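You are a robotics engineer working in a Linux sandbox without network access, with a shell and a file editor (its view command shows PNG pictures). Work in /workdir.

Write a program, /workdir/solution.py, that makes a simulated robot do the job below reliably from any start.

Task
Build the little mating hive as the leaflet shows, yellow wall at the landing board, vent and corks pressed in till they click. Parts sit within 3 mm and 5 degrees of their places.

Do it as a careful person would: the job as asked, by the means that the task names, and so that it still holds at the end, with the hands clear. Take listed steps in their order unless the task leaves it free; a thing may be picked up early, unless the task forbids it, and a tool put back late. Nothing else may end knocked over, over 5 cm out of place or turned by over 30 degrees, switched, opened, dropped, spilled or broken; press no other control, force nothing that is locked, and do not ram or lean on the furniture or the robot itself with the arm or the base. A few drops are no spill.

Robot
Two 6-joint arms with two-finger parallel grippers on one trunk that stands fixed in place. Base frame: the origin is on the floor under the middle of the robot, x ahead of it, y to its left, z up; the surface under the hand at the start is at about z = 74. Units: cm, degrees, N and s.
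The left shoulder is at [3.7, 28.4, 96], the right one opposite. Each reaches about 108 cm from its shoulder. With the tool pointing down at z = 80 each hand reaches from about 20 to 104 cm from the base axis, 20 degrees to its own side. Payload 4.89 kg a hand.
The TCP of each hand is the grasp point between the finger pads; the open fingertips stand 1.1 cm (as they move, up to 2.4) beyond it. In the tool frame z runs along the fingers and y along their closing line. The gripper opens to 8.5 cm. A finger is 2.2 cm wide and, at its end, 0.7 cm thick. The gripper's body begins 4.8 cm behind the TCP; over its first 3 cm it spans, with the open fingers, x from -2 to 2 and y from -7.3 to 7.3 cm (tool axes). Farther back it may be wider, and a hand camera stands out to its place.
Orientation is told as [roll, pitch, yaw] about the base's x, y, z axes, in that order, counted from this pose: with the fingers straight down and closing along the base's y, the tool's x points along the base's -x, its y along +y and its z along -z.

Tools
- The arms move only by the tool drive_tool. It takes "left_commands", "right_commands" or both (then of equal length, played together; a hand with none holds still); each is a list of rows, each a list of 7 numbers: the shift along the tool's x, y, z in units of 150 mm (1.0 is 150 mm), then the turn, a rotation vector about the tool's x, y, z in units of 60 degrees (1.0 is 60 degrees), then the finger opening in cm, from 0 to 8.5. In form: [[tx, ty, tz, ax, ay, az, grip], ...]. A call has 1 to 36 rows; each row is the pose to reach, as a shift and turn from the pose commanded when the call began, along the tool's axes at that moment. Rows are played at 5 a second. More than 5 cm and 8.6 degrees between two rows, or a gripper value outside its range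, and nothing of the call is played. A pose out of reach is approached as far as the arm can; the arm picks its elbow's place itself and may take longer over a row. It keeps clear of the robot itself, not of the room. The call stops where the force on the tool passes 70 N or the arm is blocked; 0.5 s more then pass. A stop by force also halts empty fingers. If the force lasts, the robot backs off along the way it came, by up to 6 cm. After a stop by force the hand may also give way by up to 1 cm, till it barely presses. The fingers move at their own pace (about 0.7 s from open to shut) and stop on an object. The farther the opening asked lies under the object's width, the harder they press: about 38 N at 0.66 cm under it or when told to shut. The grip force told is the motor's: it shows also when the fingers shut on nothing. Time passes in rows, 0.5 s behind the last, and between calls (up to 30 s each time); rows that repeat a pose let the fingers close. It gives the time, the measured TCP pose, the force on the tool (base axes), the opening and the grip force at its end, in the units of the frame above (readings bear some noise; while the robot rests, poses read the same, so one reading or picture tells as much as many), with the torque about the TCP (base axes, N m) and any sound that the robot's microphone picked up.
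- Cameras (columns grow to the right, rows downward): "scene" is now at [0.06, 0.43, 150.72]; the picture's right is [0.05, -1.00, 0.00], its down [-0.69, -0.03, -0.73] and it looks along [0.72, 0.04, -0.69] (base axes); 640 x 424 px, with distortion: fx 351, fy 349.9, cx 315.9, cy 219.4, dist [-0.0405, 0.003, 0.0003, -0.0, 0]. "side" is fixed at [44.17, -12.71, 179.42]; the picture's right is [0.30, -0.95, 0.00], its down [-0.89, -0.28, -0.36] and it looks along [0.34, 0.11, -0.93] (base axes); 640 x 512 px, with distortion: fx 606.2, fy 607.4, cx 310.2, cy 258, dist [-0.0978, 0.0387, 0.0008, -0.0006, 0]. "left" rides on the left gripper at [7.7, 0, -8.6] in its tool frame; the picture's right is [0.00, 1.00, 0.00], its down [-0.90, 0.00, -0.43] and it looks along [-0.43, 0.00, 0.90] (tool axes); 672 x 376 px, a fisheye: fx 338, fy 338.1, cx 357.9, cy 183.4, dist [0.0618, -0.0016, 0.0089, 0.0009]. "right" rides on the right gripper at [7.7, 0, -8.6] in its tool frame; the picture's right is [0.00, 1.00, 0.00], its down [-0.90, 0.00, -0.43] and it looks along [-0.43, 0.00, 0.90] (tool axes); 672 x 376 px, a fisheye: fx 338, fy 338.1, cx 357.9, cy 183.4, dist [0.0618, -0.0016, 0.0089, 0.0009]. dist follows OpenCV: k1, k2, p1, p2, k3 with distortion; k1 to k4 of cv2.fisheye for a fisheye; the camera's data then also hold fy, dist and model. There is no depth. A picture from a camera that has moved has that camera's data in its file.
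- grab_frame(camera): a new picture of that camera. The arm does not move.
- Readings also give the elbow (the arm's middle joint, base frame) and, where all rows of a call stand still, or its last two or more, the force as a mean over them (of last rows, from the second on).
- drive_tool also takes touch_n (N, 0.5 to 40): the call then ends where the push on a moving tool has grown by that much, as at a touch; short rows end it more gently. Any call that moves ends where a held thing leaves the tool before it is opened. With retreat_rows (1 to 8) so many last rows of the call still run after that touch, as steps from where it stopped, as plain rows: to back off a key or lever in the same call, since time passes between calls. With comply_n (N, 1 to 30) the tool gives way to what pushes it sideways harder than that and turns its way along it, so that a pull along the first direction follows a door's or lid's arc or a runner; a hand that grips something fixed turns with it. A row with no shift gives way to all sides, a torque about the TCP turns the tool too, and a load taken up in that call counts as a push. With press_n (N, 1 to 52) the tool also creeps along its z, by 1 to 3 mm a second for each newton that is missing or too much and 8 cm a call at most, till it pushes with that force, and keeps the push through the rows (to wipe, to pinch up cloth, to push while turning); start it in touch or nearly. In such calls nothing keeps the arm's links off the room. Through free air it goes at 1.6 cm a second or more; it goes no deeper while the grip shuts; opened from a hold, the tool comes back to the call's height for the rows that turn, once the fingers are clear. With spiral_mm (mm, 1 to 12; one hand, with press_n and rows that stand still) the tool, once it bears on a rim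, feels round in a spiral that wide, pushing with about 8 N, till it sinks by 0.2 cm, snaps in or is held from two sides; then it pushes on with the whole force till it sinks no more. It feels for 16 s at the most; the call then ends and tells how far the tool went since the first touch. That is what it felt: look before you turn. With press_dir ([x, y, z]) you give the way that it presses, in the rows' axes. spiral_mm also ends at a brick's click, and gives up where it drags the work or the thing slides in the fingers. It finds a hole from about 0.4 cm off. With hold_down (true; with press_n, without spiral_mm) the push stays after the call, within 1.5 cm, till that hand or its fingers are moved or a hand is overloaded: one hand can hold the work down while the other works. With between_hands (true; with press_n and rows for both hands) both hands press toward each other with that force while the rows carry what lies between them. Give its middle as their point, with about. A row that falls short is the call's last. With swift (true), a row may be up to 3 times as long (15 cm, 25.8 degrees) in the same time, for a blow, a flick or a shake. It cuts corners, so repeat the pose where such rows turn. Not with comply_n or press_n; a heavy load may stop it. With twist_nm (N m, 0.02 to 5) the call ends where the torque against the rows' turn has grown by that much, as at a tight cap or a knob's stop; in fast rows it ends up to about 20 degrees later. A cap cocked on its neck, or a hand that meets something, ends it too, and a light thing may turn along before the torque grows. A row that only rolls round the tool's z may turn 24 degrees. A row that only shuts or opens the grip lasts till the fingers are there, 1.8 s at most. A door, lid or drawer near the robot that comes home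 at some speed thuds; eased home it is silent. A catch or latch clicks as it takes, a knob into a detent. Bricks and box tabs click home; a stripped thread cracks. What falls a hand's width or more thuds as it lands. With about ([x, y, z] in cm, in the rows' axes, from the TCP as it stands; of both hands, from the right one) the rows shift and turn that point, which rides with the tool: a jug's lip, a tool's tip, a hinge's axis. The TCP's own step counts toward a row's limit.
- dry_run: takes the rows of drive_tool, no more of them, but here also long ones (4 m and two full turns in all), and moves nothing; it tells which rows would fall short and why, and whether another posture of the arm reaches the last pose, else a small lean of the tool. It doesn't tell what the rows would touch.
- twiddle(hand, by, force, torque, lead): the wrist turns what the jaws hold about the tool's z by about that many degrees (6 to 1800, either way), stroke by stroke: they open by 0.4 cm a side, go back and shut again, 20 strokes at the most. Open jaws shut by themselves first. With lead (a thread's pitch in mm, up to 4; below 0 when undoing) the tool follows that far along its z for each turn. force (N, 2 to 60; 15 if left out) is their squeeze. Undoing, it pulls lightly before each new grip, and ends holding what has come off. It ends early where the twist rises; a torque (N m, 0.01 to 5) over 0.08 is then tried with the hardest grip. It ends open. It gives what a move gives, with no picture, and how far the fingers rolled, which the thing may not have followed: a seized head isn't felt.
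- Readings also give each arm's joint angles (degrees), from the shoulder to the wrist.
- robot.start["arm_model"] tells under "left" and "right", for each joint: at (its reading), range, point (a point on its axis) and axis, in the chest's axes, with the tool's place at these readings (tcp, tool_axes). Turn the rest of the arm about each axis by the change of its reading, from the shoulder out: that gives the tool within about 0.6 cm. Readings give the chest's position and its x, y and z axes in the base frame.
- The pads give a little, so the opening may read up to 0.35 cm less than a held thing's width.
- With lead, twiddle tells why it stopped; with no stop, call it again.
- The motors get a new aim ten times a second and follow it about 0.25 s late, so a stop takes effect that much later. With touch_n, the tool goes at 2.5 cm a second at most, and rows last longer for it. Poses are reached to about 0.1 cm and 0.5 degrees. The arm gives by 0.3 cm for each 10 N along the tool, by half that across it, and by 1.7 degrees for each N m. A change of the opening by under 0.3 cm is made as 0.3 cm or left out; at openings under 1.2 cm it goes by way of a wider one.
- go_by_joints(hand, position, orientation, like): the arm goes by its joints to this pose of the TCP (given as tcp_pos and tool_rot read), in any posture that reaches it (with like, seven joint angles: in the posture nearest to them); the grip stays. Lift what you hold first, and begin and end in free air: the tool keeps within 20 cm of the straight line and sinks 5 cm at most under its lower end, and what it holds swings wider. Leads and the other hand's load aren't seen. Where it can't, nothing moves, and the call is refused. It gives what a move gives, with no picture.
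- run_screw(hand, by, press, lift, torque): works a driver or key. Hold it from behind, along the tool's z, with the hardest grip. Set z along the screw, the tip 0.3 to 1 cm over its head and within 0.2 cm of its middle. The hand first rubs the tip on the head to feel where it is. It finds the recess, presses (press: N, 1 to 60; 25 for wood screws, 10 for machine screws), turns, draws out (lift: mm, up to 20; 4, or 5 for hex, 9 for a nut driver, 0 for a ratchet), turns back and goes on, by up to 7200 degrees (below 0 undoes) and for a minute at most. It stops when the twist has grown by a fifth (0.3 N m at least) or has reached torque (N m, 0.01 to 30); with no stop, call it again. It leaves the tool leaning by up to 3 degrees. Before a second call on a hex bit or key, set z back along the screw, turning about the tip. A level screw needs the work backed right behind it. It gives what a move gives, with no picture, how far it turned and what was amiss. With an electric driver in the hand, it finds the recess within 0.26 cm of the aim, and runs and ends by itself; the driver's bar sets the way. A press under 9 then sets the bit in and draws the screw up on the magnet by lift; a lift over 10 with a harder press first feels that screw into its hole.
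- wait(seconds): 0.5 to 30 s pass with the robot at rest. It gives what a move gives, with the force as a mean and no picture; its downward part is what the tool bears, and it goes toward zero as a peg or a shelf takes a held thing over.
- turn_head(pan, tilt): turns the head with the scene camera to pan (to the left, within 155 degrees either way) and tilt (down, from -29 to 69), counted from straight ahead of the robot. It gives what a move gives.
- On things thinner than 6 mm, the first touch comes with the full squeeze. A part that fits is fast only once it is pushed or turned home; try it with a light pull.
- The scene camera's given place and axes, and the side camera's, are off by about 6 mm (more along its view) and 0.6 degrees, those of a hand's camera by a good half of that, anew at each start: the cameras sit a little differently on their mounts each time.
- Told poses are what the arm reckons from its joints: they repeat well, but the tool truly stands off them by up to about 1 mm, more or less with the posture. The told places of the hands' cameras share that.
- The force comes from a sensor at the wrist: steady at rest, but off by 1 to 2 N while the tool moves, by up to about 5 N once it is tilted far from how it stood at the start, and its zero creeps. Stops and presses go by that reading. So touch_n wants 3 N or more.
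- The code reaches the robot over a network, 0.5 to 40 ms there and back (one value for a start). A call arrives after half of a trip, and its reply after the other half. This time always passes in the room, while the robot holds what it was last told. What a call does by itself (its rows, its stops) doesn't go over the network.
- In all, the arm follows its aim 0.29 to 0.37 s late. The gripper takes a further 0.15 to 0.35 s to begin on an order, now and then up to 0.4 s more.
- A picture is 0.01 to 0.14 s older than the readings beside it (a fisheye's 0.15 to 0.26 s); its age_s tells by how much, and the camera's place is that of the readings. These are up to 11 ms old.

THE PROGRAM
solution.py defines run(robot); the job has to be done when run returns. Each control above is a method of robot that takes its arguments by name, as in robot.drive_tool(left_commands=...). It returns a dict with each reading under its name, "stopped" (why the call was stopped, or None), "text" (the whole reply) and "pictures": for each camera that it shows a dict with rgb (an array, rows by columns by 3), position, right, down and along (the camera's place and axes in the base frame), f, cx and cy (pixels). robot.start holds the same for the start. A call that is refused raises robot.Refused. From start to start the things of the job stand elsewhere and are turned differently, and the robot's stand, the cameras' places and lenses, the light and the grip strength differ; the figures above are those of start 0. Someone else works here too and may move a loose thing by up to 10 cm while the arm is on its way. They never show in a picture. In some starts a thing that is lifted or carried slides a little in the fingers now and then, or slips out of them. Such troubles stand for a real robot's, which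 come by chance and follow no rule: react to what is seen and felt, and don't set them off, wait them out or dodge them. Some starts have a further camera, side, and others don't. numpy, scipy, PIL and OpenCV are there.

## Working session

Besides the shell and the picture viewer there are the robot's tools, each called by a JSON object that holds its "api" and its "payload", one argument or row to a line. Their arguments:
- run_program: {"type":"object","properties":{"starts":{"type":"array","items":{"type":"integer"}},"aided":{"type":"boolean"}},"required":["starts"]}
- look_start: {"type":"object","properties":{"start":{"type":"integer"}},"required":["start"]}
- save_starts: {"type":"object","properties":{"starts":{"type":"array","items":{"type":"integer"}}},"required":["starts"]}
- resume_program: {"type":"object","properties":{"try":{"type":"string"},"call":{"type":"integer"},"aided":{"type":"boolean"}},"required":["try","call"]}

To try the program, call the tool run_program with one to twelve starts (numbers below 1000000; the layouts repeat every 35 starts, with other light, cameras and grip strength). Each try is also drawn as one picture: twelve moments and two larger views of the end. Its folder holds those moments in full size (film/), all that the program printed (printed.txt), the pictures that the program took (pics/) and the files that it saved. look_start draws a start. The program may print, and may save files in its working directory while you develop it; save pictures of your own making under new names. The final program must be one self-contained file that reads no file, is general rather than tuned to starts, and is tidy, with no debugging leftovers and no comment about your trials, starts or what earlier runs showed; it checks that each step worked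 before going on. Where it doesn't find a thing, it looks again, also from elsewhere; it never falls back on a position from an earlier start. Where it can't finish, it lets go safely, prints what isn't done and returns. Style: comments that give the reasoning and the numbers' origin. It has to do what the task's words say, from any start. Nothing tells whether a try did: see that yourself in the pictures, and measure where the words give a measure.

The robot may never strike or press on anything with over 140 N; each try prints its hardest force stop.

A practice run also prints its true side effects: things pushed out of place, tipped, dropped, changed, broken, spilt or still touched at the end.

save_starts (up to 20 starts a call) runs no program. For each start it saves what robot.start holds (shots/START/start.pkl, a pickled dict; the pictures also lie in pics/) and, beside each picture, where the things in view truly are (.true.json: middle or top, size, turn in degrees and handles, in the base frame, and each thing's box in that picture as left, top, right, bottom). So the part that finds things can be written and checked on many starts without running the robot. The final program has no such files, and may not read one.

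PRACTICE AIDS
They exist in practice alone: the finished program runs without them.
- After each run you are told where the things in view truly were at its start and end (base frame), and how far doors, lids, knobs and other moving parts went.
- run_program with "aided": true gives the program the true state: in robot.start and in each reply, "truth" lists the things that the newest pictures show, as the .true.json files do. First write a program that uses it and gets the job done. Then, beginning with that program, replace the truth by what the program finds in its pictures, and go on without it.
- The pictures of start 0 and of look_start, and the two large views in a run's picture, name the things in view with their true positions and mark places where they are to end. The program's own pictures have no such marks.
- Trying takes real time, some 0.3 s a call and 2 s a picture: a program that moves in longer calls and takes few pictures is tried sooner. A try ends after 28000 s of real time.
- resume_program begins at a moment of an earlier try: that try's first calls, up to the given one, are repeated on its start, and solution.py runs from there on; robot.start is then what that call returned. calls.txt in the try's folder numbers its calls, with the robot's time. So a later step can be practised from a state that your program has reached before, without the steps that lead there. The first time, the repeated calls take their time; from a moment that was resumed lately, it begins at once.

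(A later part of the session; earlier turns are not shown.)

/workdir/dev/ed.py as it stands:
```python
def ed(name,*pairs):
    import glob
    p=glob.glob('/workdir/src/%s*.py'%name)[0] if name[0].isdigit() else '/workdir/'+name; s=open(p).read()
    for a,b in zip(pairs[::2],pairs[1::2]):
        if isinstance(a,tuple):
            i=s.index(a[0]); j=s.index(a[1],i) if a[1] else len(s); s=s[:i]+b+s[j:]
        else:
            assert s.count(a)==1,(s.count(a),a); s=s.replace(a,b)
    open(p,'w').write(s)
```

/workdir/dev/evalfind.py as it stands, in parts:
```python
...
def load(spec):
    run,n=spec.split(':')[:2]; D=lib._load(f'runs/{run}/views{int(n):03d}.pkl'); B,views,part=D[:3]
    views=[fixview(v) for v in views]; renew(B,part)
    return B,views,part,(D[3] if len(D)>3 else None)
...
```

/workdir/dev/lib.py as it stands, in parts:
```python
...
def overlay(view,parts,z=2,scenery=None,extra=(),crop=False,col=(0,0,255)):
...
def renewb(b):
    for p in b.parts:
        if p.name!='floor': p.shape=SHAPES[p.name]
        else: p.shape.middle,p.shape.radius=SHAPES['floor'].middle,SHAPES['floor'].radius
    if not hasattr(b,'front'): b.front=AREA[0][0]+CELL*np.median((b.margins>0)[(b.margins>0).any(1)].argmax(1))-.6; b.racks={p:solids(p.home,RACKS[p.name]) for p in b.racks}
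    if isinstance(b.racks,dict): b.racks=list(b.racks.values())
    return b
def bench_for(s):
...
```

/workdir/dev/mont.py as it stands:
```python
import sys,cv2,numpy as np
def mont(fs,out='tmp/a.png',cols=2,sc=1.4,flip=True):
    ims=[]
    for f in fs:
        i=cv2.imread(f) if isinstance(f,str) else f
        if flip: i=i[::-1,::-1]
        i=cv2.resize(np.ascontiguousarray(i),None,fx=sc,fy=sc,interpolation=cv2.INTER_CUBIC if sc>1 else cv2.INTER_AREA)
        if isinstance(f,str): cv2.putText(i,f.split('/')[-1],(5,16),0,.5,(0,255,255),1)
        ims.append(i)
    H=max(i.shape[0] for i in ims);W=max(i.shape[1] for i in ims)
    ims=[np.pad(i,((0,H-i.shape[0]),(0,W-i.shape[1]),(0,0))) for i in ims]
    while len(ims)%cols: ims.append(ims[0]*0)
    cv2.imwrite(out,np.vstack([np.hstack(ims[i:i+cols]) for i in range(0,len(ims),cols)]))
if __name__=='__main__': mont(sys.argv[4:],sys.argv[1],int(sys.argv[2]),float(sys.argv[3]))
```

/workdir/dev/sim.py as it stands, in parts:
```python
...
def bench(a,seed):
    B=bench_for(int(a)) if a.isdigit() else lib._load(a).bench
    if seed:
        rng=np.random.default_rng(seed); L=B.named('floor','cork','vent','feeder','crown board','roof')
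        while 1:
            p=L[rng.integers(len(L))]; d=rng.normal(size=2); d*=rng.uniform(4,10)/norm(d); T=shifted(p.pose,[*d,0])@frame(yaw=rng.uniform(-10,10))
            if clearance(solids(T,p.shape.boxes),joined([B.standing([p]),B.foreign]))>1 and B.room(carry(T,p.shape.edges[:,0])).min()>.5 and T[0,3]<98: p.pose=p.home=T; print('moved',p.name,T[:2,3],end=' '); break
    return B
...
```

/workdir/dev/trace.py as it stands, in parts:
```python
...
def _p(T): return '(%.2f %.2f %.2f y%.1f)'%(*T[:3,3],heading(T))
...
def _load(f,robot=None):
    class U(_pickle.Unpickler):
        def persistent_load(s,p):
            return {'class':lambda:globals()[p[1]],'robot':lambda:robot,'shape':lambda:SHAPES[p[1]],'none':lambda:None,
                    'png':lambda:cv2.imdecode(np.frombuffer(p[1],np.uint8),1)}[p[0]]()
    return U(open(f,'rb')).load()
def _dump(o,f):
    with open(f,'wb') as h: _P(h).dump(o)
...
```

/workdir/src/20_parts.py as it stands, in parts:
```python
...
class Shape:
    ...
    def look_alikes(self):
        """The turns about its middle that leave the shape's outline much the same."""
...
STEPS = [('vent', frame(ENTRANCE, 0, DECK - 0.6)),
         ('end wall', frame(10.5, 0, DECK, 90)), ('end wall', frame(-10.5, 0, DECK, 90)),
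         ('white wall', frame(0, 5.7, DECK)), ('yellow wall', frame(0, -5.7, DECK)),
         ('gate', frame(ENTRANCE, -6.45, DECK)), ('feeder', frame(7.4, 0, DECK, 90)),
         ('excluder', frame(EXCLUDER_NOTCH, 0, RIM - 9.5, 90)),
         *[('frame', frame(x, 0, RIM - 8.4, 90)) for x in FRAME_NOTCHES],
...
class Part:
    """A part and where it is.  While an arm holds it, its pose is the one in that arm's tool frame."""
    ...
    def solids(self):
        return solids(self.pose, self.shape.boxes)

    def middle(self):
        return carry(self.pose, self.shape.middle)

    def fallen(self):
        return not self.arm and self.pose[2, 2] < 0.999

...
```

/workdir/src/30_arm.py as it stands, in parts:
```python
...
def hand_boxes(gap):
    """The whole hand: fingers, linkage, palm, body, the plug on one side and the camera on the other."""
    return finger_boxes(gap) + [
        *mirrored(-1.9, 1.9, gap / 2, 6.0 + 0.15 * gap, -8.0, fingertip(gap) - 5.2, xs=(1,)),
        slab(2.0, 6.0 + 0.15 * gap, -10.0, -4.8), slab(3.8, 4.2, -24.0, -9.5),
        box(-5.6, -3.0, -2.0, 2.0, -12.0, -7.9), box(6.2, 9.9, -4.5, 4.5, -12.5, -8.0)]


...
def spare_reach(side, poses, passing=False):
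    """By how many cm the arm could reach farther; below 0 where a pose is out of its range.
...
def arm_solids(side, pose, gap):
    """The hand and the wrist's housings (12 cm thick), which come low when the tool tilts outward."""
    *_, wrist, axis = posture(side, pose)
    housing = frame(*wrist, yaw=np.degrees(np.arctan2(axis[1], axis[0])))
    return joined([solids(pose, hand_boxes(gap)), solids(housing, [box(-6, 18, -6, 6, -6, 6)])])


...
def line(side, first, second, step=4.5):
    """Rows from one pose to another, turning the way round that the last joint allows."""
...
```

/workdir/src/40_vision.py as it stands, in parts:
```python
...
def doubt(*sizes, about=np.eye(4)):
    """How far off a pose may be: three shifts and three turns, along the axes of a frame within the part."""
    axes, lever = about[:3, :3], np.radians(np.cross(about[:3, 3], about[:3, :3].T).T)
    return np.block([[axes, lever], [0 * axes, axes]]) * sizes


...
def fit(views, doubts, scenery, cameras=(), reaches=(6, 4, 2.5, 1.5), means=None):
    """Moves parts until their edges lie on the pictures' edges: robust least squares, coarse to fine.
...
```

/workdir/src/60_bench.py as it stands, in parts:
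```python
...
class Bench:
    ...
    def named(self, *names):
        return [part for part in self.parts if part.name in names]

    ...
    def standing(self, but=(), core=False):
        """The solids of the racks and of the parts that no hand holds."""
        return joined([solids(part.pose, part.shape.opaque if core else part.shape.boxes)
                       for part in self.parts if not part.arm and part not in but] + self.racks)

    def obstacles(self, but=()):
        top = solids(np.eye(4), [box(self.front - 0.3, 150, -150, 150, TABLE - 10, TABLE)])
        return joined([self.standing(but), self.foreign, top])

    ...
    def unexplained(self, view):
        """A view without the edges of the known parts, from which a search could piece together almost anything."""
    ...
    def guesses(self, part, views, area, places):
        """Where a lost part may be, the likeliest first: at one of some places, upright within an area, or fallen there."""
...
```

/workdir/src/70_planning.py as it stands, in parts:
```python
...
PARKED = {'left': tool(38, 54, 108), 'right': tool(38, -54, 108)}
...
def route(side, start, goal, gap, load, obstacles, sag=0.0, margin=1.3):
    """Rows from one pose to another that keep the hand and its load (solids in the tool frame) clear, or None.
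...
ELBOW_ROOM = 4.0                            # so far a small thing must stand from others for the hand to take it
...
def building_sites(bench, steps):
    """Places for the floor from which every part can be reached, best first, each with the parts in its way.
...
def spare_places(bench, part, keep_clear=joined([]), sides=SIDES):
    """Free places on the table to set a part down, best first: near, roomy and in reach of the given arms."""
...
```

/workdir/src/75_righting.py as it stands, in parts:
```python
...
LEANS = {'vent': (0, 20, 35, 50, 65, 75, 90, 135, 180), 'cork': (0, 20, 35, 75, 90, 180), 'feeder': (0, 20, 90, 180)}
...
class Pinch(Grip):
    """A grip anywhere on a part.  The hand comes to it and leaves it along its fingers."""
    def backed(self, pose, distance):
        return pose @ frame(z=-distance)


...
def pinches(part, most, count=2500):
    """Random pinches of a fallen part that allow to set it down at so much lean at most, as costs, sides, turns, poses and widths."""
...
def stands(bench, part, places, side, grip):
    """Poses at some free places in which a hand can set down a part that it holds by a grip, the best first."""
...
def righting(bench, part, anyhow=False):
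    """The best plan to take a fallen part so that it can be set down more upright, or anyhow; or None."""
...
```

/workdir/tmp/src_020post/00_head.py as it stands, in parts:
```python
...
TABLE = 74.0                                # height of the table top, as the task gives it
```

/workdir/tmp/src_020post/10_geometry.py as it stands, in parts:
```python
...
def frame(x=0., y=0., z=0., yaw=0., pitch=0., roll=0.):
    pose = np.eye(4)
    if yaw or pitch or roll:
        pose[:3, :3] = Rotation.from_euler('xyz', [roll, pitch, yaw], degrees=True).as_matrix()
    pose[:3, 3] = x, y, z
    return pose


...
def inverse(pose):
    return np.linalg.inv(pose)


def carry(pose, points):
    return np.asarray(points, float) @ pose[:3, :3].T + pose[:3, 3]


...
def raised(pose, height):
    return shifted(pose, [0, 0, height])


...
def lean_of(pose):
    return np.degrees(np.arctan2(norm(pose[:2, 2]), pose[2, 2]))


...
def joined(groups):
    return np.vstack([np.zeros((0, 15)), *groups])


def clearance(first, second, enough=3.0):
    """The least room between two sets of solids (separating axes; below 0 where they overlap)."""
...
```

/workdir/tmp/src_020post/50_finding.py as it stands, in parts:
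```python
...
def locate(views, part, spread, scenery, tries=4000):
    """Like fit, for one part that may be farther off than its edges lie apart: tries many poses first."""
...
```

```bash
cd /workdir && cat > tmp/f1.py <<'EOF'
from lib import *
import lib
import matplotlib
EOF
cat > tmp/f1.py <<'EOF'
from lib import *
import lib
out=[]
for s in range(int(sys.argv[1]),35,2):
    b=bench_for(s); fl=b.named('floor')[0]; t=time.time()
    site,way=next(building_sites(b,STEPS))
    im=np.full((330,150,3),255,np.uint8)
    def draw(rows,col):
        for r in rows:
            c=r[:3]+np.array(list(itertools.product((-1,1),repeat=3)))*r[3:6]@r[6:].reshape(3,3)
            cv2.fillConvexPoly(im,cv2.convexHull(np.int32((c[:,:2]-[52,-55])*2.5)),col)
    draw(b.foreign,(200,200,200)); draw(solids(site,fl.shape.boxes),(150,255,150)); draw(b.standing([fl]),(0,0,0)); draw(fl.solids(),(0,150,255)); draw(joined([p.solids() for p in way]),(0,0,255))
    cv2.line(im,(int((b.front-52)*2.5),0),(int((b.front-52)*2.5),330),(255,0,0)); cv2.putText(im,str(s),(20,20),0,.6,(0,0,255),2)
    cv2.imwrite('tmp/site%02d.png'%s,im); print(s,lib._p(fl.pose),lib._p(site),[p.name for p in way],'%.0fs'%(time.time()-t),flush=True)
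EOF
(./py tmp/f1.py 0 > tmp/o0.txt 2>&1 & ./py tmp/f1.py 1 > tmp/o1.txt 2>&1; wait); sort -n tmp/o0.txt tmp/o1.txt | cut -c1-110; ./py -c "
import cv2,numpy as np
I=[cv2.imread('tmp/site%02d.png'%s) for s in range(35)]; I.append(I[0]*0)
cv2.imwrite('tmp/g1.png',np.vstack([np.hstack(I[i:i+12]) for i in (0,12,24)]))"
```

```text
0 (88.68 3.82 73.84 y-95.8) (71.00 6.50 74.00 y180.0) ['vent', 'cork'] 9s
1 (85.91 5.59 73.93 y-99.2) (71.00 6.50 74.00 y180.0) ['cork'] 9s
2 (82.07 5.35 73.90 y-91.3) (72.00 6.50 74.00 y180.0) ['feeder'] 7s
3 (87.84 3.67 73.93 y-95.8) (66.00 11.00 74.00 y-90.0) ['vent'] 7s
4 (83.83 16.02 74.00 y-91.6) (66.00 -26.50 74.00 y-90.0) [] 7s
5 (85.38 4.37 73.93 y-98.8) (71.00 6.50 74.00 y180.0) ['vent', 'cork'] 7s
6 (81.48 18.98 73.90 y-92.0) (66.00 -20.50 74.00 y-90.0) ['vent'] 8s
7 (84.73 14.70 73.92 y177.0) (66.00 -29.50 74.00 y-90.0) ['feeder'] 7s
8 (82.13 5.46 74.00 y176.3) (71.00 6.50 74.00 y180.0) ['cork'] 7s
9 (90.98 14.48 73.89 y-89.4) (71.00 -26.50 74.00 y-90.0) ['feeder'] 6s
10 (95.75 5.72 74.00 y-88.7) (70.00 -34.00 74.00 y-90.0) [] 6s
11 (88.76 4.92 73.97 y-85.5) (71.00 6.50 74.00 y180.0) ['cork'] 7s
12 (83.57 10.06 74.00 y94.8) (66.00 -38.50 74.00 y-90.0) [] 7s
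13 (85.37 23.68 74.00 y-93.5) (66.00 -16.00 74.00 y-90.0) ['feeder'] 9s
14 (84.22 6.78 74.00 y-24.5) (71.00 6.50 74.00 y180.0) ['vent', 'cork'] 7s
15 (83.75 15.78 74.00 y-89.8) (66.00 -26.50 74.00 y-90.0) ['feeder'] 6s
16 (90.71 10.01 74.00 y-102.1) (71.00 -29.50 74.00 y-90.0) ['feeder'] 5s
17 (85.80 15.62 74.00 y-85.5) (66.00 -26.50 74.00 y-90.0) ['feeder'] 7s
18 (84.19 13.93 74.00 y-90.8) (66.00 -29.50 74.00 y-90.0) ['feeder'] 7s
19 (88.39 26.32 74.00 y-86.0) (66.00 -20.50 74.00 y-90.0) [] 9s
20 (80.36 11.34 74.00 y-83.7) (66.00 -35.50 74.00 y-90.0) ['feeder'] 7s
21 (84.65 10.43 74.00 y102.2) (66.00 -32.50 74.00 y-90.0) ['feeder'] 7s
22 (89.63 8.40 74.00 y-146.3) (71.00 -31.00 74.00 y-90.0) ['feeder'] 5s
23 (80.14 25.47 74.00 y71.9) (66.00 -23.50 74.00 y-90.0) [] 9s
24 (82.21 6.70 74.00 y-85.0) (72.00 6.50 74.00 y180.0) ['vent'] 7s
25 (84.17 15.92 74.00 y-86.8) (66.00 -29.50 74.00 y-90.0) ['feeder'] 6s
26 (80.39 14.27 74.00 y-6.3) (66.00 -31.00 74.00 y-90.0) ['feeder'] 7s
27 (80.45 19.69 74.00 y-102.9) (66.00 -20.50 74.00 y-90.0) ['feeder'] 7s
28 (82.37 14.36 74.00 y-84.1) (66.00 -29.50 74.00 y-90.0) ['feeder'] 6s
29 (83.51 5.95 74.00 y-90.0) (66.00 11.00 74.00 y-90.0) ['vent'] 6s
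30 (86.68 19.26 74.00 y-79.7) (66.00 -20.50 74.00 y-90.0) [] 7s
31 (87.63 9.50 74.00 y-103.6) (66.00 -29.50 74.00 y-90.0) ['feeder'] 6s
32 (82.50 21.29 74.00 y-92.8) (66.00 -20.50 74.00 y-90.0) ['feeder'] 8s
33 (87.90 13.40 74.00 y-86.0) (65.00 -25.00 74.00 y-90.0) [] 7s
34 (84.14 10.27 74.00 y-4.5) (71.00 9.50 74.00 y0.0) ['cork'] 6s
```

View /workdir/tmp/g1.png

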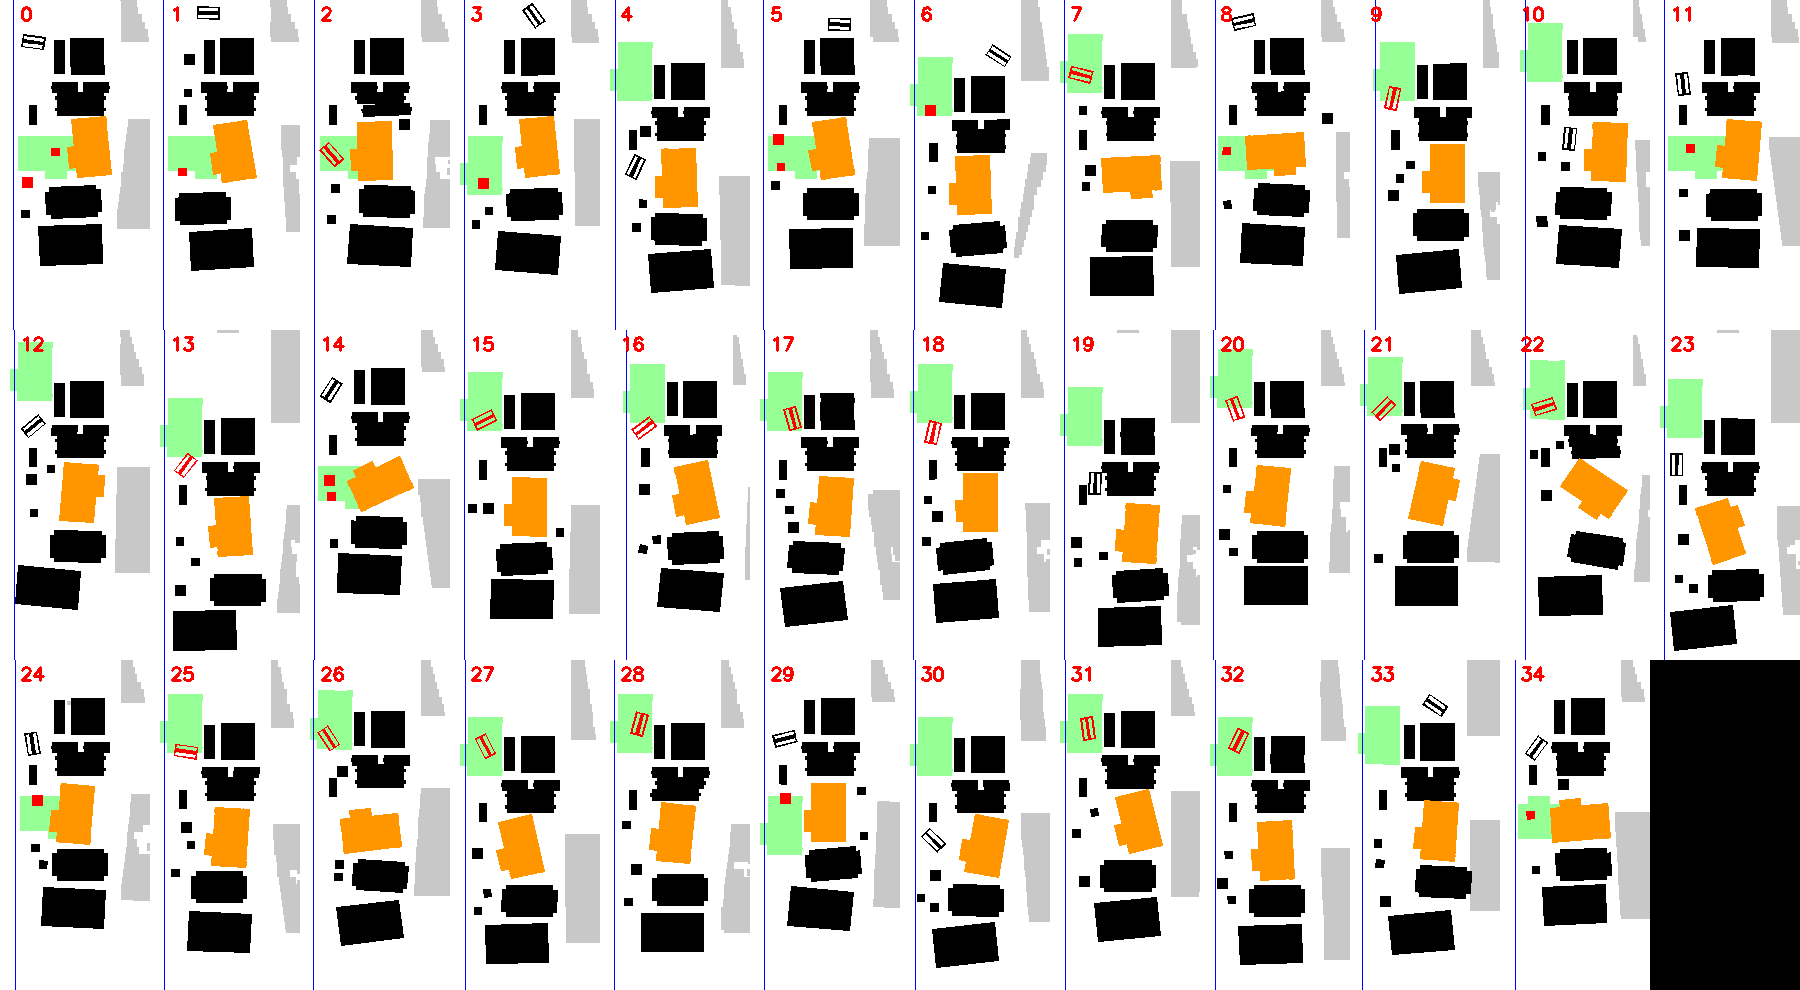

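```bash
cd /workdir && grep -n "guess" runs/020_start114/log.txt | head -2 | cut -c1-200; cat > tmp/v3.py <<'EOF'
from lib import *
import lib,glob
from evalfind import load
B,views,part,th=load('020_start114:51'); b=B.bench; t=time.time()
G=B.guesses(part,views,part.middle()[:2],22)
for g in G[:3]: print('%.2f %d'%(g.support,g.hits),g.middle(),'%.0f'%lean_of(g.pose),'t %.0f'%(time.time()-t))
ims=[overlay(v,G[:1],z=1,scenery=b.scenery) for v in views]
cv2.imwrite('tmp/g1.png',np.vstack([np.hstack((ims*4)[i:i+2]) for i in (0,2)]))
EOF
./py tmp/v3.py
```

```text
13: 51   guess floor [89.51 14.31 81.1 ] up [0. 0. 1.] sup 0.11 hits 405 TRUE-est [ 7.19 -8.71  6.1 ] yaw 19.2 tilt 28 (est 0.0) z [74.5, 99.5]
14: 69   guess floor [89.51 14.3  81.1 ] up [0. 0. 1.] sup 0.09 hits 887 TRUE-est [ 7.15 -8.73  6.1 ] yaw 19.0 tilt 28 (est 0.0) z [74.5, 99.5]
0.28 860 [81.55  6.31 87.11] 23 t 10
0.24 802 [82.17  7.09 86.87] 29 t 10
0.21 435 [82.28  7.25 86.94] 151 t 10
```

View /workdir/tmp/g1.png

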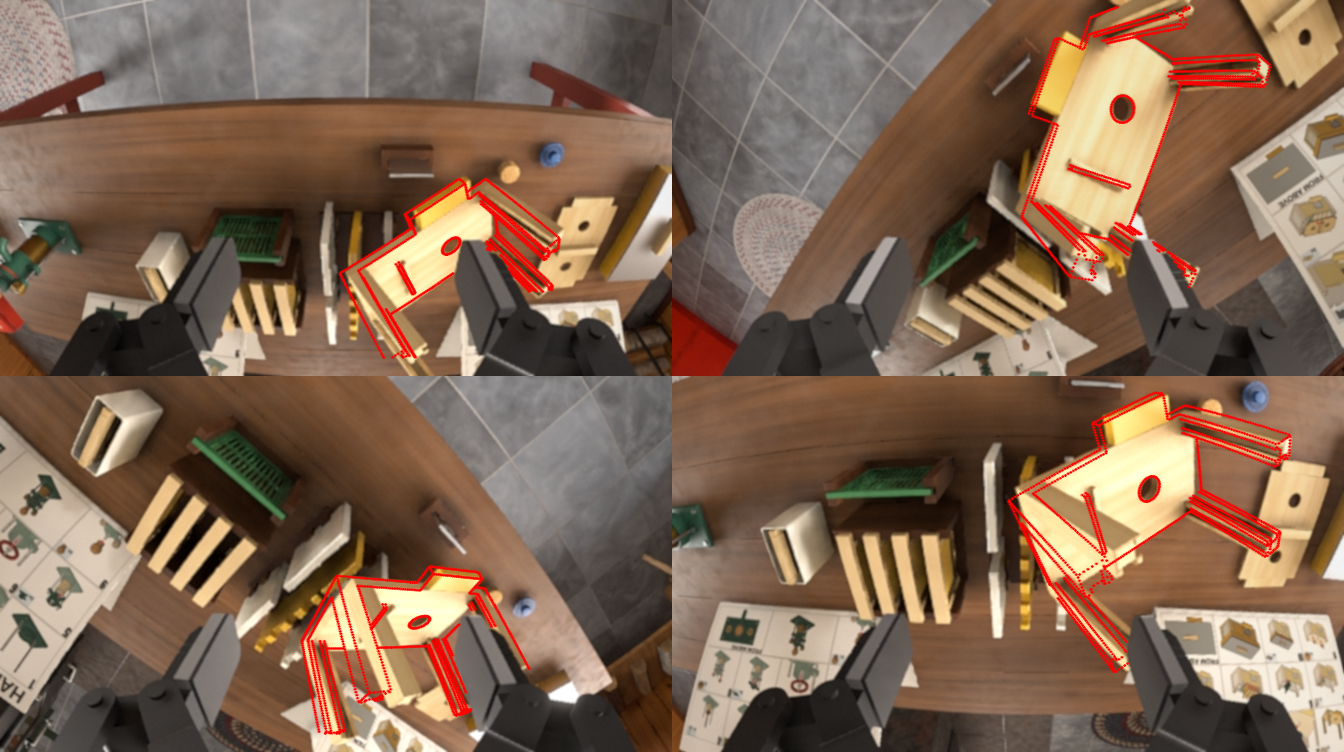

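```bash
cd /workdir && cat > tmp/v3.py <<'EOF'
from lib import *
import lib,glob
from evalfind import load
B,views,part,th=load('020_start114:51'); b=B.bench; t=time.time()
G=B.guesses(part,views,part.middle()[:2],22); views=[b.unexplained(v) for v in views]
for g in G[:2]:
  for size in (1,):
    h=copy.copy(g)
    for k in range(5):
        turn=40/h.shape.radius*size
        locate(views,h,doubt(*[.7*size]*3,*[turn]*3,about=frame(*h.shape.middle)),b.scenery,8000)
        print('%.2f %d'%(h.support,h.hits),h.middle(),'%.0f'%lean_of(h.pose),'t %.0f'%(time.time()-t))
    if g is G[0]: best=h
part.pose=best.pose; b.parts.append(part); print(len(spare_places(b,part))); lib._dump((B,part),'tmp/floor114.pkl')
EOF
./py tmp/v3.py
```

```text
0.39 1234 [81.17  6.76 87.1 ] 27 t 11
0.72 2209 [80.98  7.03 87.05] 28 t 12
0.72 2235 [80.98  7.03 87.05] 28 t 12
0.72 2234 [80.98  7.03 87.05] 28 t 13
0.71 2232 [80.98  7.03 87.05] 28 t 14
0.28 924 [81.83  7.09 86.66] 28 t 14
0.39 1301 [81.28  7.04 86.72] 27 t 15
0.72 2243 [80.98  7.03 87.05] 28 t 16
0.71 2234 [80.98  7.03 87.05] 28 t 16
0.71 2234 [80.98  7.03 87.05] 28 t 17
30
```

```bash
cd /workdir && cat > tmp/e5.py <<'EOF'
from ed import ed
ed('60','''        def guess(pose):
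            there, turn = Part(name, pose, shape), 30 / shape.radius
            for _ in range(2):
                fit(views, {there: doubt(0.5, 0.5, 0.5, turn, turn, turn, about=frame(*shape.middle))}, self.scenery, reaches=(6, 3, 1.5))
            return there
''','''        spread = doubt(*[0.5] * 3, *[30 / shape.radius] * 3, about=frame(*shape.middle))

        def guess(pose):
            there = Part(name, pose, shape)
            for _ in range(2):
                fit(views, {there: spread}, self.scenery, reaches=(6, 3, 1.5))
            return there
''','self.obstacles(self.parts)\n\n','self.obstacles(self.parts)\n',
'''        leaning = sorted((guess(there.pose @ turn) for there in rough[:3] for turn in shape.look_alikes()), key=Part.merit)
''','''        for there in rough[:2] * 3:         # a fit may have caught on the wrong ones of some parallel edges
            locate(views, there, 1.4 * spread, self.scenery)
        leaning = sorted((guess(there.pose @ turn) for there in rough[:3] for turn in shape.look_alikes()), key=Part.merit)
''')
EOF
./py tmp/e5.py; cat > tmp/v4.py <<'EOF'
from lib import *
import lib,glob
from evalfind import load
B,views,part,th=load('020_start114:51'); b=B.bench; t=time.time()
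G=B.guesses(part,views,part.middle()[:2],22)
for g in G[:2]: print('%.2f %d'%(g.support,g.hits),g.middle(),'%.0f'%lean_of(g.pose),'t %.0f'%(time.time()-t))
part.pose=G[0].pose; b.parts.append(part); places=spare_places(b,part); print([lib._p(p) for p in places[:5]],len(places))
P=pinches(part,0); print(len(P),time.time()-t); own=solids(np.eye(4),part.shape.boxes); n=0
for i,(cost,side,turn,pose,width) in enumerate(P[:3000]):
    if clearance(solids(pose, hand_boxes(width + 0.3)), own) < 0.12: continue
    n+=1
    if n<8: print(i,'%.1f'%cost,side,pose[:3,3],pose[:3,2],pose[:3,1],width, next(stands(b,part,places,side,Pinch(pose,width,width+2,width+.8,0)),None) is not None)
print(n); p=righting(b,part); print(p and (p.side,p.grip.pose[:3,3],p.grip.width,p.cost),time.time()-t)
EOF
./py tmp/v4.py
```

```text
0.72 2228 [80.98  7.03 87.05] 28 t 14
0.71 2224 [80.98  7.03 87.05] 28 t 14
['(71.50 -48.00 74.00 y90.0)', '(71.50 -49.50 74.00 y90.0)', '(73.00 -48.00 74.00 y90.0)', '(73.00 -49.50 74.00 y90.0)', '(71.50 -46.50 74.00 y90.0)'] 30
28306 16.541776418685913
59 4.1 left [10.47 -4.59  9.73] [ 0.    0.42 -0.91] [-1. -0. -0.] 2.25 False
60 4.1 right [10.47 -4.59  9.73] [ 0.    0.42 -0.91] [-1. -0. -0.] 2.25 True
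69 4.1 left [-10.47  -4.64   9.72] [ 0.    0.26 -0.97] [-1. -0. -0.] 2.25 False
80 4.2 left [-10.47  -4.84   9.53] [ 0.    0.5  -0.87] [1. 0. 0.] 2.25 False
124 4.3 left [10.47 -5.13  8.86] [ 0.    0.71 -0.71] [-1. -0. -0.] 2.25 False
125 4.3 right [10.47 -5.13  8.86] [ 0.    0.71 -0.71] [-1. -0. -0.] 2.25 True
130 4.4 left [-10.47  -4.89   9.66] [ 0.    0.09 -1.  ] [1. 0. 0.] 2.25 False
515
None 37.134788036346436
```

```bash
cd /workdir && cat > tmp/e6.py <<'EOF'
from ed import ed
ed('70',"cost[(apart < ELBOW_ROOM - 1) | (edge < 2)] = np.inf","cost[(apart < (0.8 if part.name in BROAD else ELBOW_ROOM - 1)) | (edge < 2)] = np.inf",
"ELBOW_ROOM = 4.0 ","BROAD = ('floor', 'crown board', 'roof')    # the hand takes these well inside their outline\nELBOW_ROOM = 4.0 ")
ed('75',"(*LEANS, 'floor', 'crown board', 'roof')","(*LEANS, *BROAD)")
ed('80',"part.name not in ('crown board', 'roof')","part.name not in BROAD")
EOF
./py tmp/e6.py; ./py tmp/v4.py | cut -c1-200; cat dev/simfall.py; sed -n 1,200p dev/drop.py | grep -n "argv\|names\|NAMES\|for name\|STEPS" | head
```

```text
0.72 2228 [80.98  7.03 87.05] 28 t 14
0.71 2224 [80.98  7.03 87.05] 28 t 14
['(71.50 -48.00 74.00 y90.0)', '(71.50 -49.50 74.00 y90.0)', '(86.50 15.00 74.00 y90.0)', '(86.50 15.00 74.00 y-90.0)', '(73.00 -48.00 74.00 y90.0)'] 163
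28306 16.07481837272644
59 4.1 left [10.47 -4.59  9.73] [ 0.    0.42 -0.91] [-1. -0. -0.] 2.25 False
60 4.1 right [10.47 -4.59  9.73] [ 0.    0.42 -0.91] [-1. -0. -0.] 2.25 True
69 4.1 left [-10.47  -4.64   9.72] [ 0.    0.26 -0.97] [-1. -0. -0.] 2.25 True
80 4.2 left [-10.47  -4.84   9.53] [ 0.    0.5  -0.87] [1. 0. 0.] 2.25 True
124 4.3 left [10.47 -5.13  8.86] [ 0.    0.71 -0.71] [-1. -0. -0.] 2.25 False
125 4.3 right [10.47 -5.13  8.86] [ 0.    0.71 -0.71] [-1. -0. -0.] 2.25 True
130 4.4 left [-10.47  -4.89   9.66] [ 0.    0.09 -1.  ] [1. 0. 0.] 2.25 True
515
None 45.45660042762756
"""dev: recovery planning on tmp/falls states: simfall.py [-v] files..."""
from drop import *
import io,contextlib
class SimR(Sim):
    def recheck(s): pass
    def search(s,part):
        if part not in s.bench.parts: s.bench.parts.append(part)
        s.astray.remove(part)
    def fall(s,part):
        T=settle(part.shape,raised(part.pose,.03),[0,0,0],s.bench.obstacles([part]))
        if T is None: raise SystemError('off table')
        part.pose=T; s.notes.append('->%.0f'%lean_of(T))
    def let_go(s,arm,place):
        part=s.held(arm); Builder.let_go(s,arm,place)
        if part.fallen(): s.fall(part)
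    def drag(s,part,*a): s.notes.append('DRAG'); Builder.drag(s,part,*a); s.fall(part)
    def take(s,part,plan):
        s.notes.append('%s%s%.1f'%('P' if isinstance(plan.grip,Pinch) else 'g',plan.side[0],plan.cost)); return Builder.take(s,part,plan)
def start(f):
    B,q=lib._load(f); S=SimR(B.bench); S.built=B.built; S.hive=B.hive
    for a in S.arms.values(): a.aim=a.pose=PARKED[a.side]
    return S,q
def one(f):
    S,q=start(f); t=time.time(); d='%s %s %.0f'%(f.split('/')[-1][:-4],str(q.middle().round(0)).replace('.','').replace('  ',' '),lean_of(q.pose)); S.astray.append(q); r='FAIL'
    for k in range(2):
        try:
            S.recover()
            if q.name=='floor' or STEPS[S.built][0]!=q.name: S.site_floor()
            else: S.build_in()
            r='ok'; break
        except (Trouble,SystemError) as e:
            S.notes.append(str(e)[:30])
            if 'cannot get hold' in str(e) or isinstance(e,SystemError): break
    return r,'%s %s %.0fs %s'%(r,d,time.time()-t,' '.join(n for n in S.notes if 'NOWATCH' not in n))
if __name__=='__main__':
    from multiprocessing import Pool
    for r,l in Pool(2).imap(one,sys.argv[1:]): print(l,flush=True)
50:  seed,N=int(sys.argv[1]),int(sys.argv[2]); os.makedirs('tmp/falls',exist_ok=True)
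51:  for a in sys.argv[3:]:
60:    while S.built<len(STEPS): S.build_in()
```

```bash
cd /workdir && cat > tmp/v5.py <<'EOF'
from lib import *
import lib,glob
B,part=lib._load('tmp/floor114.pkl'); bench=renewb(B.bench)
obstacles, own, failures = bench.obstacles([part]), solids(np.eye(4), part.shape.boxes), 0
places = spare_places(bench, part); n=0
for cost, side, turn, pose, width in pinches(part, 0):
    if clearance(solids(pose, hand_boxes(width + 0.3)), own) < 0.12: continue
    lying = part.pose @ turn @ pose; grip = Pinch(pose, width, min(8.5, width + 2), width + 0.8, cost)
    ok=all(clearance(solids(grip.backed(pose, back), hand_boxes(gap)), own) > 0.12 and clearance(arm_solids(side, grip.backed(lying, back), gap), obstacles) > 0.06 for gap, back in ((width + 0.3, 0), *((grip.opening, back) for back in (0, 1.5, 3, 5))))
    place = next(stands(bench, part, places, side, grip), None) if ok else None
    print(side,pose[:3,3],lying[:3,3],ok,place is not None and (lib._p(place),bool(route(side, PARKED[side], grip.backed(lying, 5), grip.opening, joined([]), bench.obstacles())),bool(route(side, raised(lying, 3), raised(place, 3) @ pose, width, solids(inverse(pose), part.shape.boxes), obstacles)),'%.1f %.1f'%(spare_reach(side,lying),spare_reach(side,place@pose))))
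    n+=1
    if n>14: break
EOF
./py tmp/v5.py
```

```text
left [10.47 -4.59  9.73] [81.26 -1.35 94.52] True False
right [10.47 -4.59  9.73] [81.26 -1.35 94.52] True ('(86.50 -54.00 73.60 y180.0)', False, True, '8.7 21.8')
left [-10.47  -4.64   9.72] [74.78 16.22 85.13] True ('(86.50 15.00 73.60 y-90.0)', False, True, '26.7 20.1')
left [-10.47  -4.84   9.53] [74.6  16.07 84.99] True ('(86.50 21.00 73.60 y0.0)', False, True, '23.0 11.9')
left [10.47 -5.13  8.86] [80.75 -1.91 93.83] True False
right [10.47 -5.13  8.86] [80.75 -1.91 93.83] True ('(86.50 -54.00 73.60 y180.0)', False, True, '16.9 10.7')
left [-10.47  -4.89   9.66] [74.54 16.12 85.11] True ('(86.50 21.00 73.60 y0.0)', False, True, '10.6 16.0')
left [10.47 -4.91  9.82] [80.95 -1.4  94.65] True False
left [10.47 -5.17  9.01] [80.71 -1.85 93.97] True False
right [10.47 -5.17  9.01] [80.71 -1.85 93.97] True ('(86.50 -54.00 73.60 y180.0)', False, True, '16.9 10.7')
left [-10.47  -4.46   9.61] [74.95 16.21 85.  ] True ('(86.50 15.00 73.60 y-90.0)', False, True, '17.1 9.2')
left [10.47 -4.92 10.03] [80.94 -1.3  94.83] True False
left [-10.47  -4.96   9.88] [74.47 16.2  85.31] True ('(86.50 21.00 73.60 y0.0)', False, True, '24.7 10.9')
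left [10.47 -5.19  9.56] [80.69 -1.6  94.45] True False
right [10.47 -5.19  9.56] [80.69 -1.6  94.45] True ('(86.50 -54.00 73.60 y180.0)', False, True, '13.3 17.4')
```

```bash
cd /workdir && cat > tmp/e7.py <<'EOF'
from ed import ed
ed('75','''        if clearance(solids(pose, hand_boxes(width + 0.3)), own) < 0.12:
            continue
''','''        if any(clearance(solids(pose @ frame(z=-back), hand_boxes(width + 0.3)), own) < room for back, room in ((0, 0.12), (5, 0.5))):
            continue
''')
ed('20','''        """The pose at the height at which the shape touches the table."""
        return raised(pose, TABLE - carry(pose, self.edges[:, 0])[:, 2].min())''','''        """The pose at the height at which the shape touches the table.  The origin stands in for the floor's feet."""
        return raised(pose, TABLE - min(pose[2, 3], carry(pose, self.edges[:, 0])[:, 2].min()))''')
EOF
./py tmp/e7.py; ./py tmp/v4.py | tail -1; cat dev/drop.py; ls tmp/falls | wc -l; wc -l tmp/hard.txt
```

```text
('right', array([10.47, -5.69,  6.94]), np.float64(2.25), np.float64(5.162634765542213)) 19.310855627059937
"""dev: crude rigid-body drop (penalty contacts) + generator of fallen states: drop.py SEED N layouts... -> tmp/falls/*.pkl"""
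from sim import *
import lib,os
def _pts(rows,step=.6):
    P=[]
    for r in rows:
        A=r[6:].reshape(3,3)
        for k in range(3):
            t=np.linspace(-1,1,int(2*r[3+k]/step)+2)
            for a,b in itertools.product((-1,1),(-1,1)):
                L=np.zeros((len(t),3)); L[:,k]=t; L[:,(k+1)%3]=a; L[:,(k+2)%3]=b; P.append(r[:3]+(L*r[3:6])@A)
    return np.vstack(P) if P else np.zeros((0,3))
def _hit(P,rows):
    if not len(P) or not len(rows): return np.zeros((0,3)),np.zeros((0,3)),np.zeros(0)
    A=rows[:,6:].reshape(-1,3,3); L=np.einsum('mij,nmj->nmi',A,P[:,None]-rows[:,:3]); D=rows[:,3:6]-abs(L)
    n,m=np.nonzero(D.min(2)>0); k=D[n,m].argmin(1)
    return P[n],A[m,k]*np.sign(L[n,m,k])[:,None],D[n,m,k]
def settle(shape,pose,vel,obst,spin=np.zeros(3),T=1.6,mu=.55):
    own=solids(np.eye(4),shape.opaque); vol=own[:,3:6].prod(1); com=vol@own[:,:3]/vol.sum()
    P=shape.edges[dot(shape.edges[:,2],shape.edges[:,3])<.5][::2,0] if shape.round else np.unique(_pts(own,1.0).round(2),axis=0)
    I=np.zeros((3,3))
    for r,v in zip(own,vol/vol.sum()): d=r[:3]-com; I+=v*(np.diag((r[3:6]@r[3:6]-r[3:6]**2)/3)+d@d*np.eye(3)-np.outer(d,d))
    Ii=np.linalg.inv(I); own[:,:3]-=com; P=P-com; x=carry(pose,com); R=pose[:3,:3].copy(); v=np.array(vel,float); w=np.array(spin,float)
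    table=obst[:,3:6].max(1)>40; OP=_pts(obst[~table&(norm(obst[:,:2]-x[:2])<45)]); rad=norm(P).max()+1.5; last=x+99; t=0; calm=0
    while t<T and x[2]>TABLE-6:
        if norm(x-last)>1: last=x.copy(); near=obst[norm(np.maximum(abs(np.einsum('mij,mj->mi',obst[:,6:].reshape(-1,3,3),x-obst[:,:3]))-obst[:,3:6],0))<rad]; op=OP[norm(OP-x)<rad]
        dt=min(2e-3,.06/(norm(v)+norm(w)*rad+1)); t+=dt; v[2]-=981*dt
        p1,n1,d1=_hit(P@R.T+x,near); p2,n2,d2=_hit((op-x)@R,own)
        r=np.vstack([p1-x,p2@R.T]); n=np.vstack([n1,-n2@R.T]); d=np.r_[d1,d2]
        if len(d):
            if len(d)>8:
                k=np.unique(np.r_[d.argmax(),r.argmin(0),r.argmax(0),(r[:,0]+r[:,1]).argmax(),(r[:,0]+r[:,1]).argmin(),(r[:,0]-r[:,1]).argmax(),(r[:,0]-r[:,1]).argmin()]); r,n,d=r[k],n[k],d[k]
            W=R@Ii@R.T; X=np.cross(r[:,None],np.eye(3)).transpose(0,2,1); J=np.concatenate([np.tile(np.eye(3),(len(d),1,1)),-X],2)
            Mi=block_diag(np.eye(3),W); B=J@Mi; K=B@J.transpose(0,2,1); kn=np.einsum('ni,nij,nj->n',n,K,n); kt=np.linalg.norm(K,2,axis=(1,2))
            u=np.r_[v,w]; vn0=dot(J@u,n); goal=np.maximum(np.minimum(np.maximum(d-.02,0)*.1/dt,4),-.15*vn0*(vn0<-20)); ln=np.zeros(len(d)); lt=np.zeros((len(d),3))
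            for _ in range(3):
                for i in range(len(d)):
                    c=J[i]@u; a=max(0,ln[i]+(goal[i]-c@n[i])/kn[i]); b=lt[i]-(c-(c@n[i])*n[i])/kt[i]; m=np.sqrt(b@b)
                    if m>mu*a: b*=mu*a/m
                    u+=((a-ln[i])*n[i]+b-lt[i])@B[i]; ln[i],lt[i]=a,b
            v,w=u[:3],u[3:]*(1-3*dt)
        x=x+v*dt; R=cv2.Rodrigues(w*dt)[0]@R; calm=calm+dt if norm(v)+norm(w)*rad<3 else 0
        if calm>.08: break
    if x[2]<TABLE-3: return None
    out=np.eye(4); out[:3,:3]=R; out[:3,3]=x-R@com; sq=squared(shape,out)
    if norm(between(sq,out)[3:])<1.5:
        ly=shape.on_table(sq); out=ly if abs(ly[2,3]-sq[2,3])<.15 else sq
    return out
if __name__=='__main__':
  seed,N=int(sys.argv[1]),int(sys.argv[2]); os.makedirs('tmp/falls',exist_ok=True)
  for a in sys.argv[3:]:
    rng=np.random.default_rng(seed*100+int(a)); S=Sim(bench(a,0)); C=[]; play0=SimArm.play
    def play(s,poses,opening=None,**o):
        p=S.held(s)
        if p and s.holding:
            if not C or C[-1][0] is not p or C[-1][3]!=S.built: C.append((p,[],None,S.built)); S._f='tmp/falls/_%s_%d.pkl'%(a,len(C)); S2=copy.copy(S); S2.__class__=Builder; S2.arms={}; ar=p.arm; p.arm=None; lib._dump((S2,p),S._f); p.arm=ar
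            C[-1][1].extend(q@p.pose for q in poses)
        return play0(s,poses,opening,**o)
    SimArm.play=play; S.site_floor()
    while S.built<len(STEPS): S.build_in()
    SimArm.play=play0
    for k,(p,path,_,built) in enumerate(C,1):
        f='tmp/falls/_%s_%d.pkl'%(a,k); P=np.array(path)[:,:3,3]; ok=[i for i in range(1,len(P)) if 1.5<norm(P[i,:2]-P[0,:2])<32 and norm(P[i]-P[i-1])>.5 and P[i,2]>P[i-1,2]-.1]
        for j in range(N if ok else 0):
            if rng.random()>{'frame':.4,'end wall':.8}.get(p.name,1): continue
            B,q=lib._load(f); i=rng.choice(ok); t=time.time(); u=rng.random(); start=shifted(path[i],u*(P[i-1]-P[i]))
            T=settle(q.shape,start,(P[i]-P[i-1])*4,B.bench.obstacles([q]),rng.normal(size=3)*.7)
            if T is None: print(a,q.name,'OFF TABLE from',start[:3,3],flush=True); continue
            q.pose=T; print(a,q.name,q.middle(),'lean %.0f'%lean_of(T),'%.0fs'%(time.time()-t),flush=True)
            lib._dump((B,q),'tmp/falls/%s_%s_%d_%d%d.pkl'%(q.name.replace(' ',''),a,k,seed,j))
        os.remove(f)
169
19 tmp/hard.txt
```

```bash
cd /workdir && sed -i "s/abs(ly\[2,3\]-sq\[2,3\])<.15/abs(ly[2,3]-sq[2,3])<(.5 if shape is SHAPES['floor'] else .15)/; s/if rng.random()>{'frame':.4,'end wall':.8}.get(p.name,1): continue/if rng.random()>{'frame':.4,'end wall':.8}.get(p.name,1) or p.name not in os.environ.get('NAMES',p.name): continue/" dev/drop.py && sed -i 's/^    B,q=lib._load(f); S=SimR(B.bench)/    B,q=lib._load(f); S=SimR(renewb(B.bench))/' dev/simfall.py && ls tmp/falls | sed 's/_.*//' | sort | uniq -c | tr '\n' ' '; (NAMES="floor,roof,crown board" timeout 560 ./py dev/drop.py 7 2 4 7 10 13 16 19 > tmp/o0.txt 2>&1 & NAMES="floor,roof,crown board" timeout 560 ./py dev/drop.py 7 2 22 25 28 31 5 14 > tmp/o1.txt 2>&1; wait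); cat tmp/o0.txt tmp/o1.txt | awk '{$NF=""; print}' | sed 's/  */ /g' | paste - - - | cut -c1-200
```

```text
     25 cork      12 crownboard      19 endwall      12 excluder      16 feeder      12 floor      13 frame      10 gate      12 roof      14 vent      12 whitewall      12 yellowwall 4 floor [79.74 10.08 87.41] lean 34 	4 floor [ 64.54 -11.51 84.45] lean 61 	4 crown board [77.4 9.22 75.35] lean 2 
4 crown board [76.12 10.1 76.1 ] lean 5 	4 roof [77.93 26.34 76.88] lean 0 	4 roof [82.85 44.91 76.88] lean 0 
7 floor [83.19 12.72 80.7 ] lean 0 	7 floor [83.8 13.13 80.7 ] lean 0 	7 crown board [79.61 23.16 75.1 ] lean 0 
7 crown board [77.05 12.04 75.1 ] lean 0 	7 roof [76.64 31.82 76.88] lean 0 	7 roof [78.95 45.45 76.88] lean 0 
10 floor [ 81.52 -13.15 90.8 ] lean 0 	10 floor [91.82 2.21 82.17] lean 8 	10 crown board [81.58 13.31 76.81] lean 9 
10 crown board [83.12 19.95 75.1 ] lean 0 	10 roof [84.3 26.67 76.88] lean 0 	10 roof [85.04 30.01 76.88] lean 0 
13 floor [77.82 16.43 86.81] lean 41 	13 floor [81.47 22.41 85.15] lean 26 	13 crown board [80.77 29.57 75.1 ] lean 0 
13 crown board [86.2 45.96 75.1 ] lean 0 	13 roof [72.08 44.79 76.88] lean 0 	13 roof [72.25 49.53 76.88] lean 0 
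16 floor [ 78.8 -11.03 90.83] lean 0 	16 floor [ 78.57 -11.16 90.82] lean 0 	16 crown board [88.57 26.12 75.1 ] lean 0 
16 crown board [84.33 12.62 75.1 ] lean 0 	16 roof [87.41 44.32 76.88] lean 0 	16 roof [83.9 27.77 76.88] lean 0 
19 floor [84.02 22.56 85.2 ] lean 27 	19 floor [81.44 17.28 86.73] lean 34 	19 crown board [86.48 43.59 75.1 ] lean 0 
19 crown board [80.38 22.82 75.1 ] lean 0 	19 roof [78.55 37.87 76.88] lean 0 	19 roof [82.05 58.92 76.88] lean 0 
22 floor [82.42 5.63 80.95] lean 2 	22 floor [76.13 0.37 86.2 ] lean 46 	22 crown board [82.08 4.52 75.35] lean 2 
22 crown board [87.98 23.07 75.1 ] lean 0 	22 roof [77.28 18.23 76.88] lean 0 	22 roof [78.99 41.03 76.88] lean 0 
25 floor [67.74 0.2 86.53] lean 50 	25 floor [65.46 -8.34 84.3 ] lean 64 	25 crown board [74.24 7.84 77.48] lean 17 
25 crown board [75.4 14.83 76.4 ] lean 7 	25 roof [75.3 26.38 76.88] lean 0 	25 roof [77.42 39.33 76.88] lean 0 
28 floor [ 64.94 -16.37 84.64] lean 47 	28 floor [75.69 6.46 86.77] lean 42 	28 crown board [83.02 32.53 75.1 ] lean 0 
28 crown board [77.5 11.83 75.1 ] lean 0 	28 roof [78.55 38.87 76.88] lean 0 	28 roof [78.01 37.79 76.88] lean 0 
31 floor [79.9 2.23 86.73] lean 36 	31 floor [77.05 0.8 87.21] lean 44 	31 crown board [75.29 2.4 77.24] lean 11 
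31 crown board [80.9 22.21 75.1 ] lean 0 	31 roof [78.96 28.03 76.88] lean 0 	31 roof [80.55 39.44 76.88] lean 0 
5 floor [70.13 8.28 80.7 ] lean 0 	5 floor [72.3 7.88 80.7 ] lean 0 	5 crown board [82.3 23.76 75.88] lean 7 
5 crown board [78.72 17.8 80.07] lean 64 	5 roof [71.23 30.1 76.99] lean 167 	5 roof [73.53 31.82 77. ] lean 164 
14 floor [75.84 1.54 85.3 ] lean 29 	14 floor [83.21 2.11 81.1 ] lean 0 	14 crown board [80.78 22.22 76. ] lean 7 
14 crown board [70.55 5.74 88.89] lean 0 	14 roof [76.71 30.17 76.88] lean 0 	14 roof [72.18 12.23 90.67] lean 0 
```

```bash
cd /workdir && F=""; for f in tmp/falls/{floor,roof,crownboard}_*_7?.pkl; do F="$F $f"; done; cat > tmp/sel.py <<'EOF'
from lib import *
import lib
for f in sys.argv[1:]:
    B,q=lib._load(f)
    if q.fallen() or q.pose[2,3]>74.1: print(f)
EOF
./py tmp/sel.py $F > tmp/big.txt; wc -l tmp/big.txt; timeout 570 ./py dev/simfall.py $(cat tmp/big.txt) 2>&1 | cut -c1-190
```

```text
32 tmp/big.txt
ok floor_10_1_70 [ 82 -13 91] 0 7s gr0.0
ok floor_10_1_71 [92 2 82] 8 11s Pr5.1 gr0.1
ok floor_13_2_70 [78 16 87] 41 15s Pl5.0 gl0.1
ok floor_13_2_71 [81 22 85] 26 14s Pl4.4 gl0.1
ok floor_14_3_70 [76 2 85] 29 11s Pl3.9 gr0.1
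ok floor_16_2_70 [ 79 -11 91] 0 5s gr0.0
ok floor_16_2_71 [ 79 -11 91] 0 6s gr0.0
ok floor_19_1_70 [84 23 85] 27 15s Pl5.3 gr0.0
ok floor_19_1_71 [81 17 87] 34 14s Pl4.8 gl0.1
ok floor_22_2_71 [76 0 86] 46 10s Pl4.5 gr0.3
ok floor_25_2_70 [68 0 87] 50 12s Pl4.7 gr0.1
ok floor_25_2_71 [65 -8 84] 64 15s Pl5.9 gl0.2
ok floor_28_2_70 [ 65 -16 85] 47 13s Pr4.5 gr0.1
ok floor_28_2_71 [76 6 87] 42 14s Pl5.1 gl0.2
ok floor_31_2_70 [80 2 87] 36 13s Pl5.0 gr0.2
ok floor_31_2_71 [77 1 87] 44 13s Pl5.1 gr0.2
ok floor_4_1_70 [80 10 87] 34 13s Pr5.2 gr0.0
ok floor_4_1_71 [ 65 -12 84] 61 14s Pl5.3 gr0.1
ok roof_14_19_71 [72 12 91] 0 1s gl0.0
FAIL roof_5_19_70 [71 30 77] 167 36s cannot get hold of the fallen 
FAIL roof_5_19_71 [74 32 77] 164 40s cannot get hold of the fallen 
ok crownboard_10_14_70 [82 13 77] 9 3s Pl1.1 gl4.1
ok crownboard_14_16_70 [81 22 76] 7 3s Pl1.1 gl0.1
ok crownboard_14_16_71 [71 6 89] 0 1s gr0.1
ok crownboard_22_15_70 [82 5 75] 2 1s gr0.5
ok crownboard_25_15_70 [74 8 77] 17 4s Pl1.2 gl1.6
ok crownboard_25_15_71 [75 15 76] 7 4s Pl1.1 gl1.6
ok crownboard_31_15_70 [75 2 77] 11 4s Pl1.1 gl1.6
ok crownboard_4_14_70 [77 9 75] 2 1s gr0.3
ok crownboard_4_14_71 [76 10 76] 5 4s Pl1.0 gl1.0
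ok crownboard_5_16_70 [82 24 76] 7 4s Pl1.1 gl0.1
ok crownboard_5_16_71 [79 18 80] 64 4s Pl3.1 gl0.1
```

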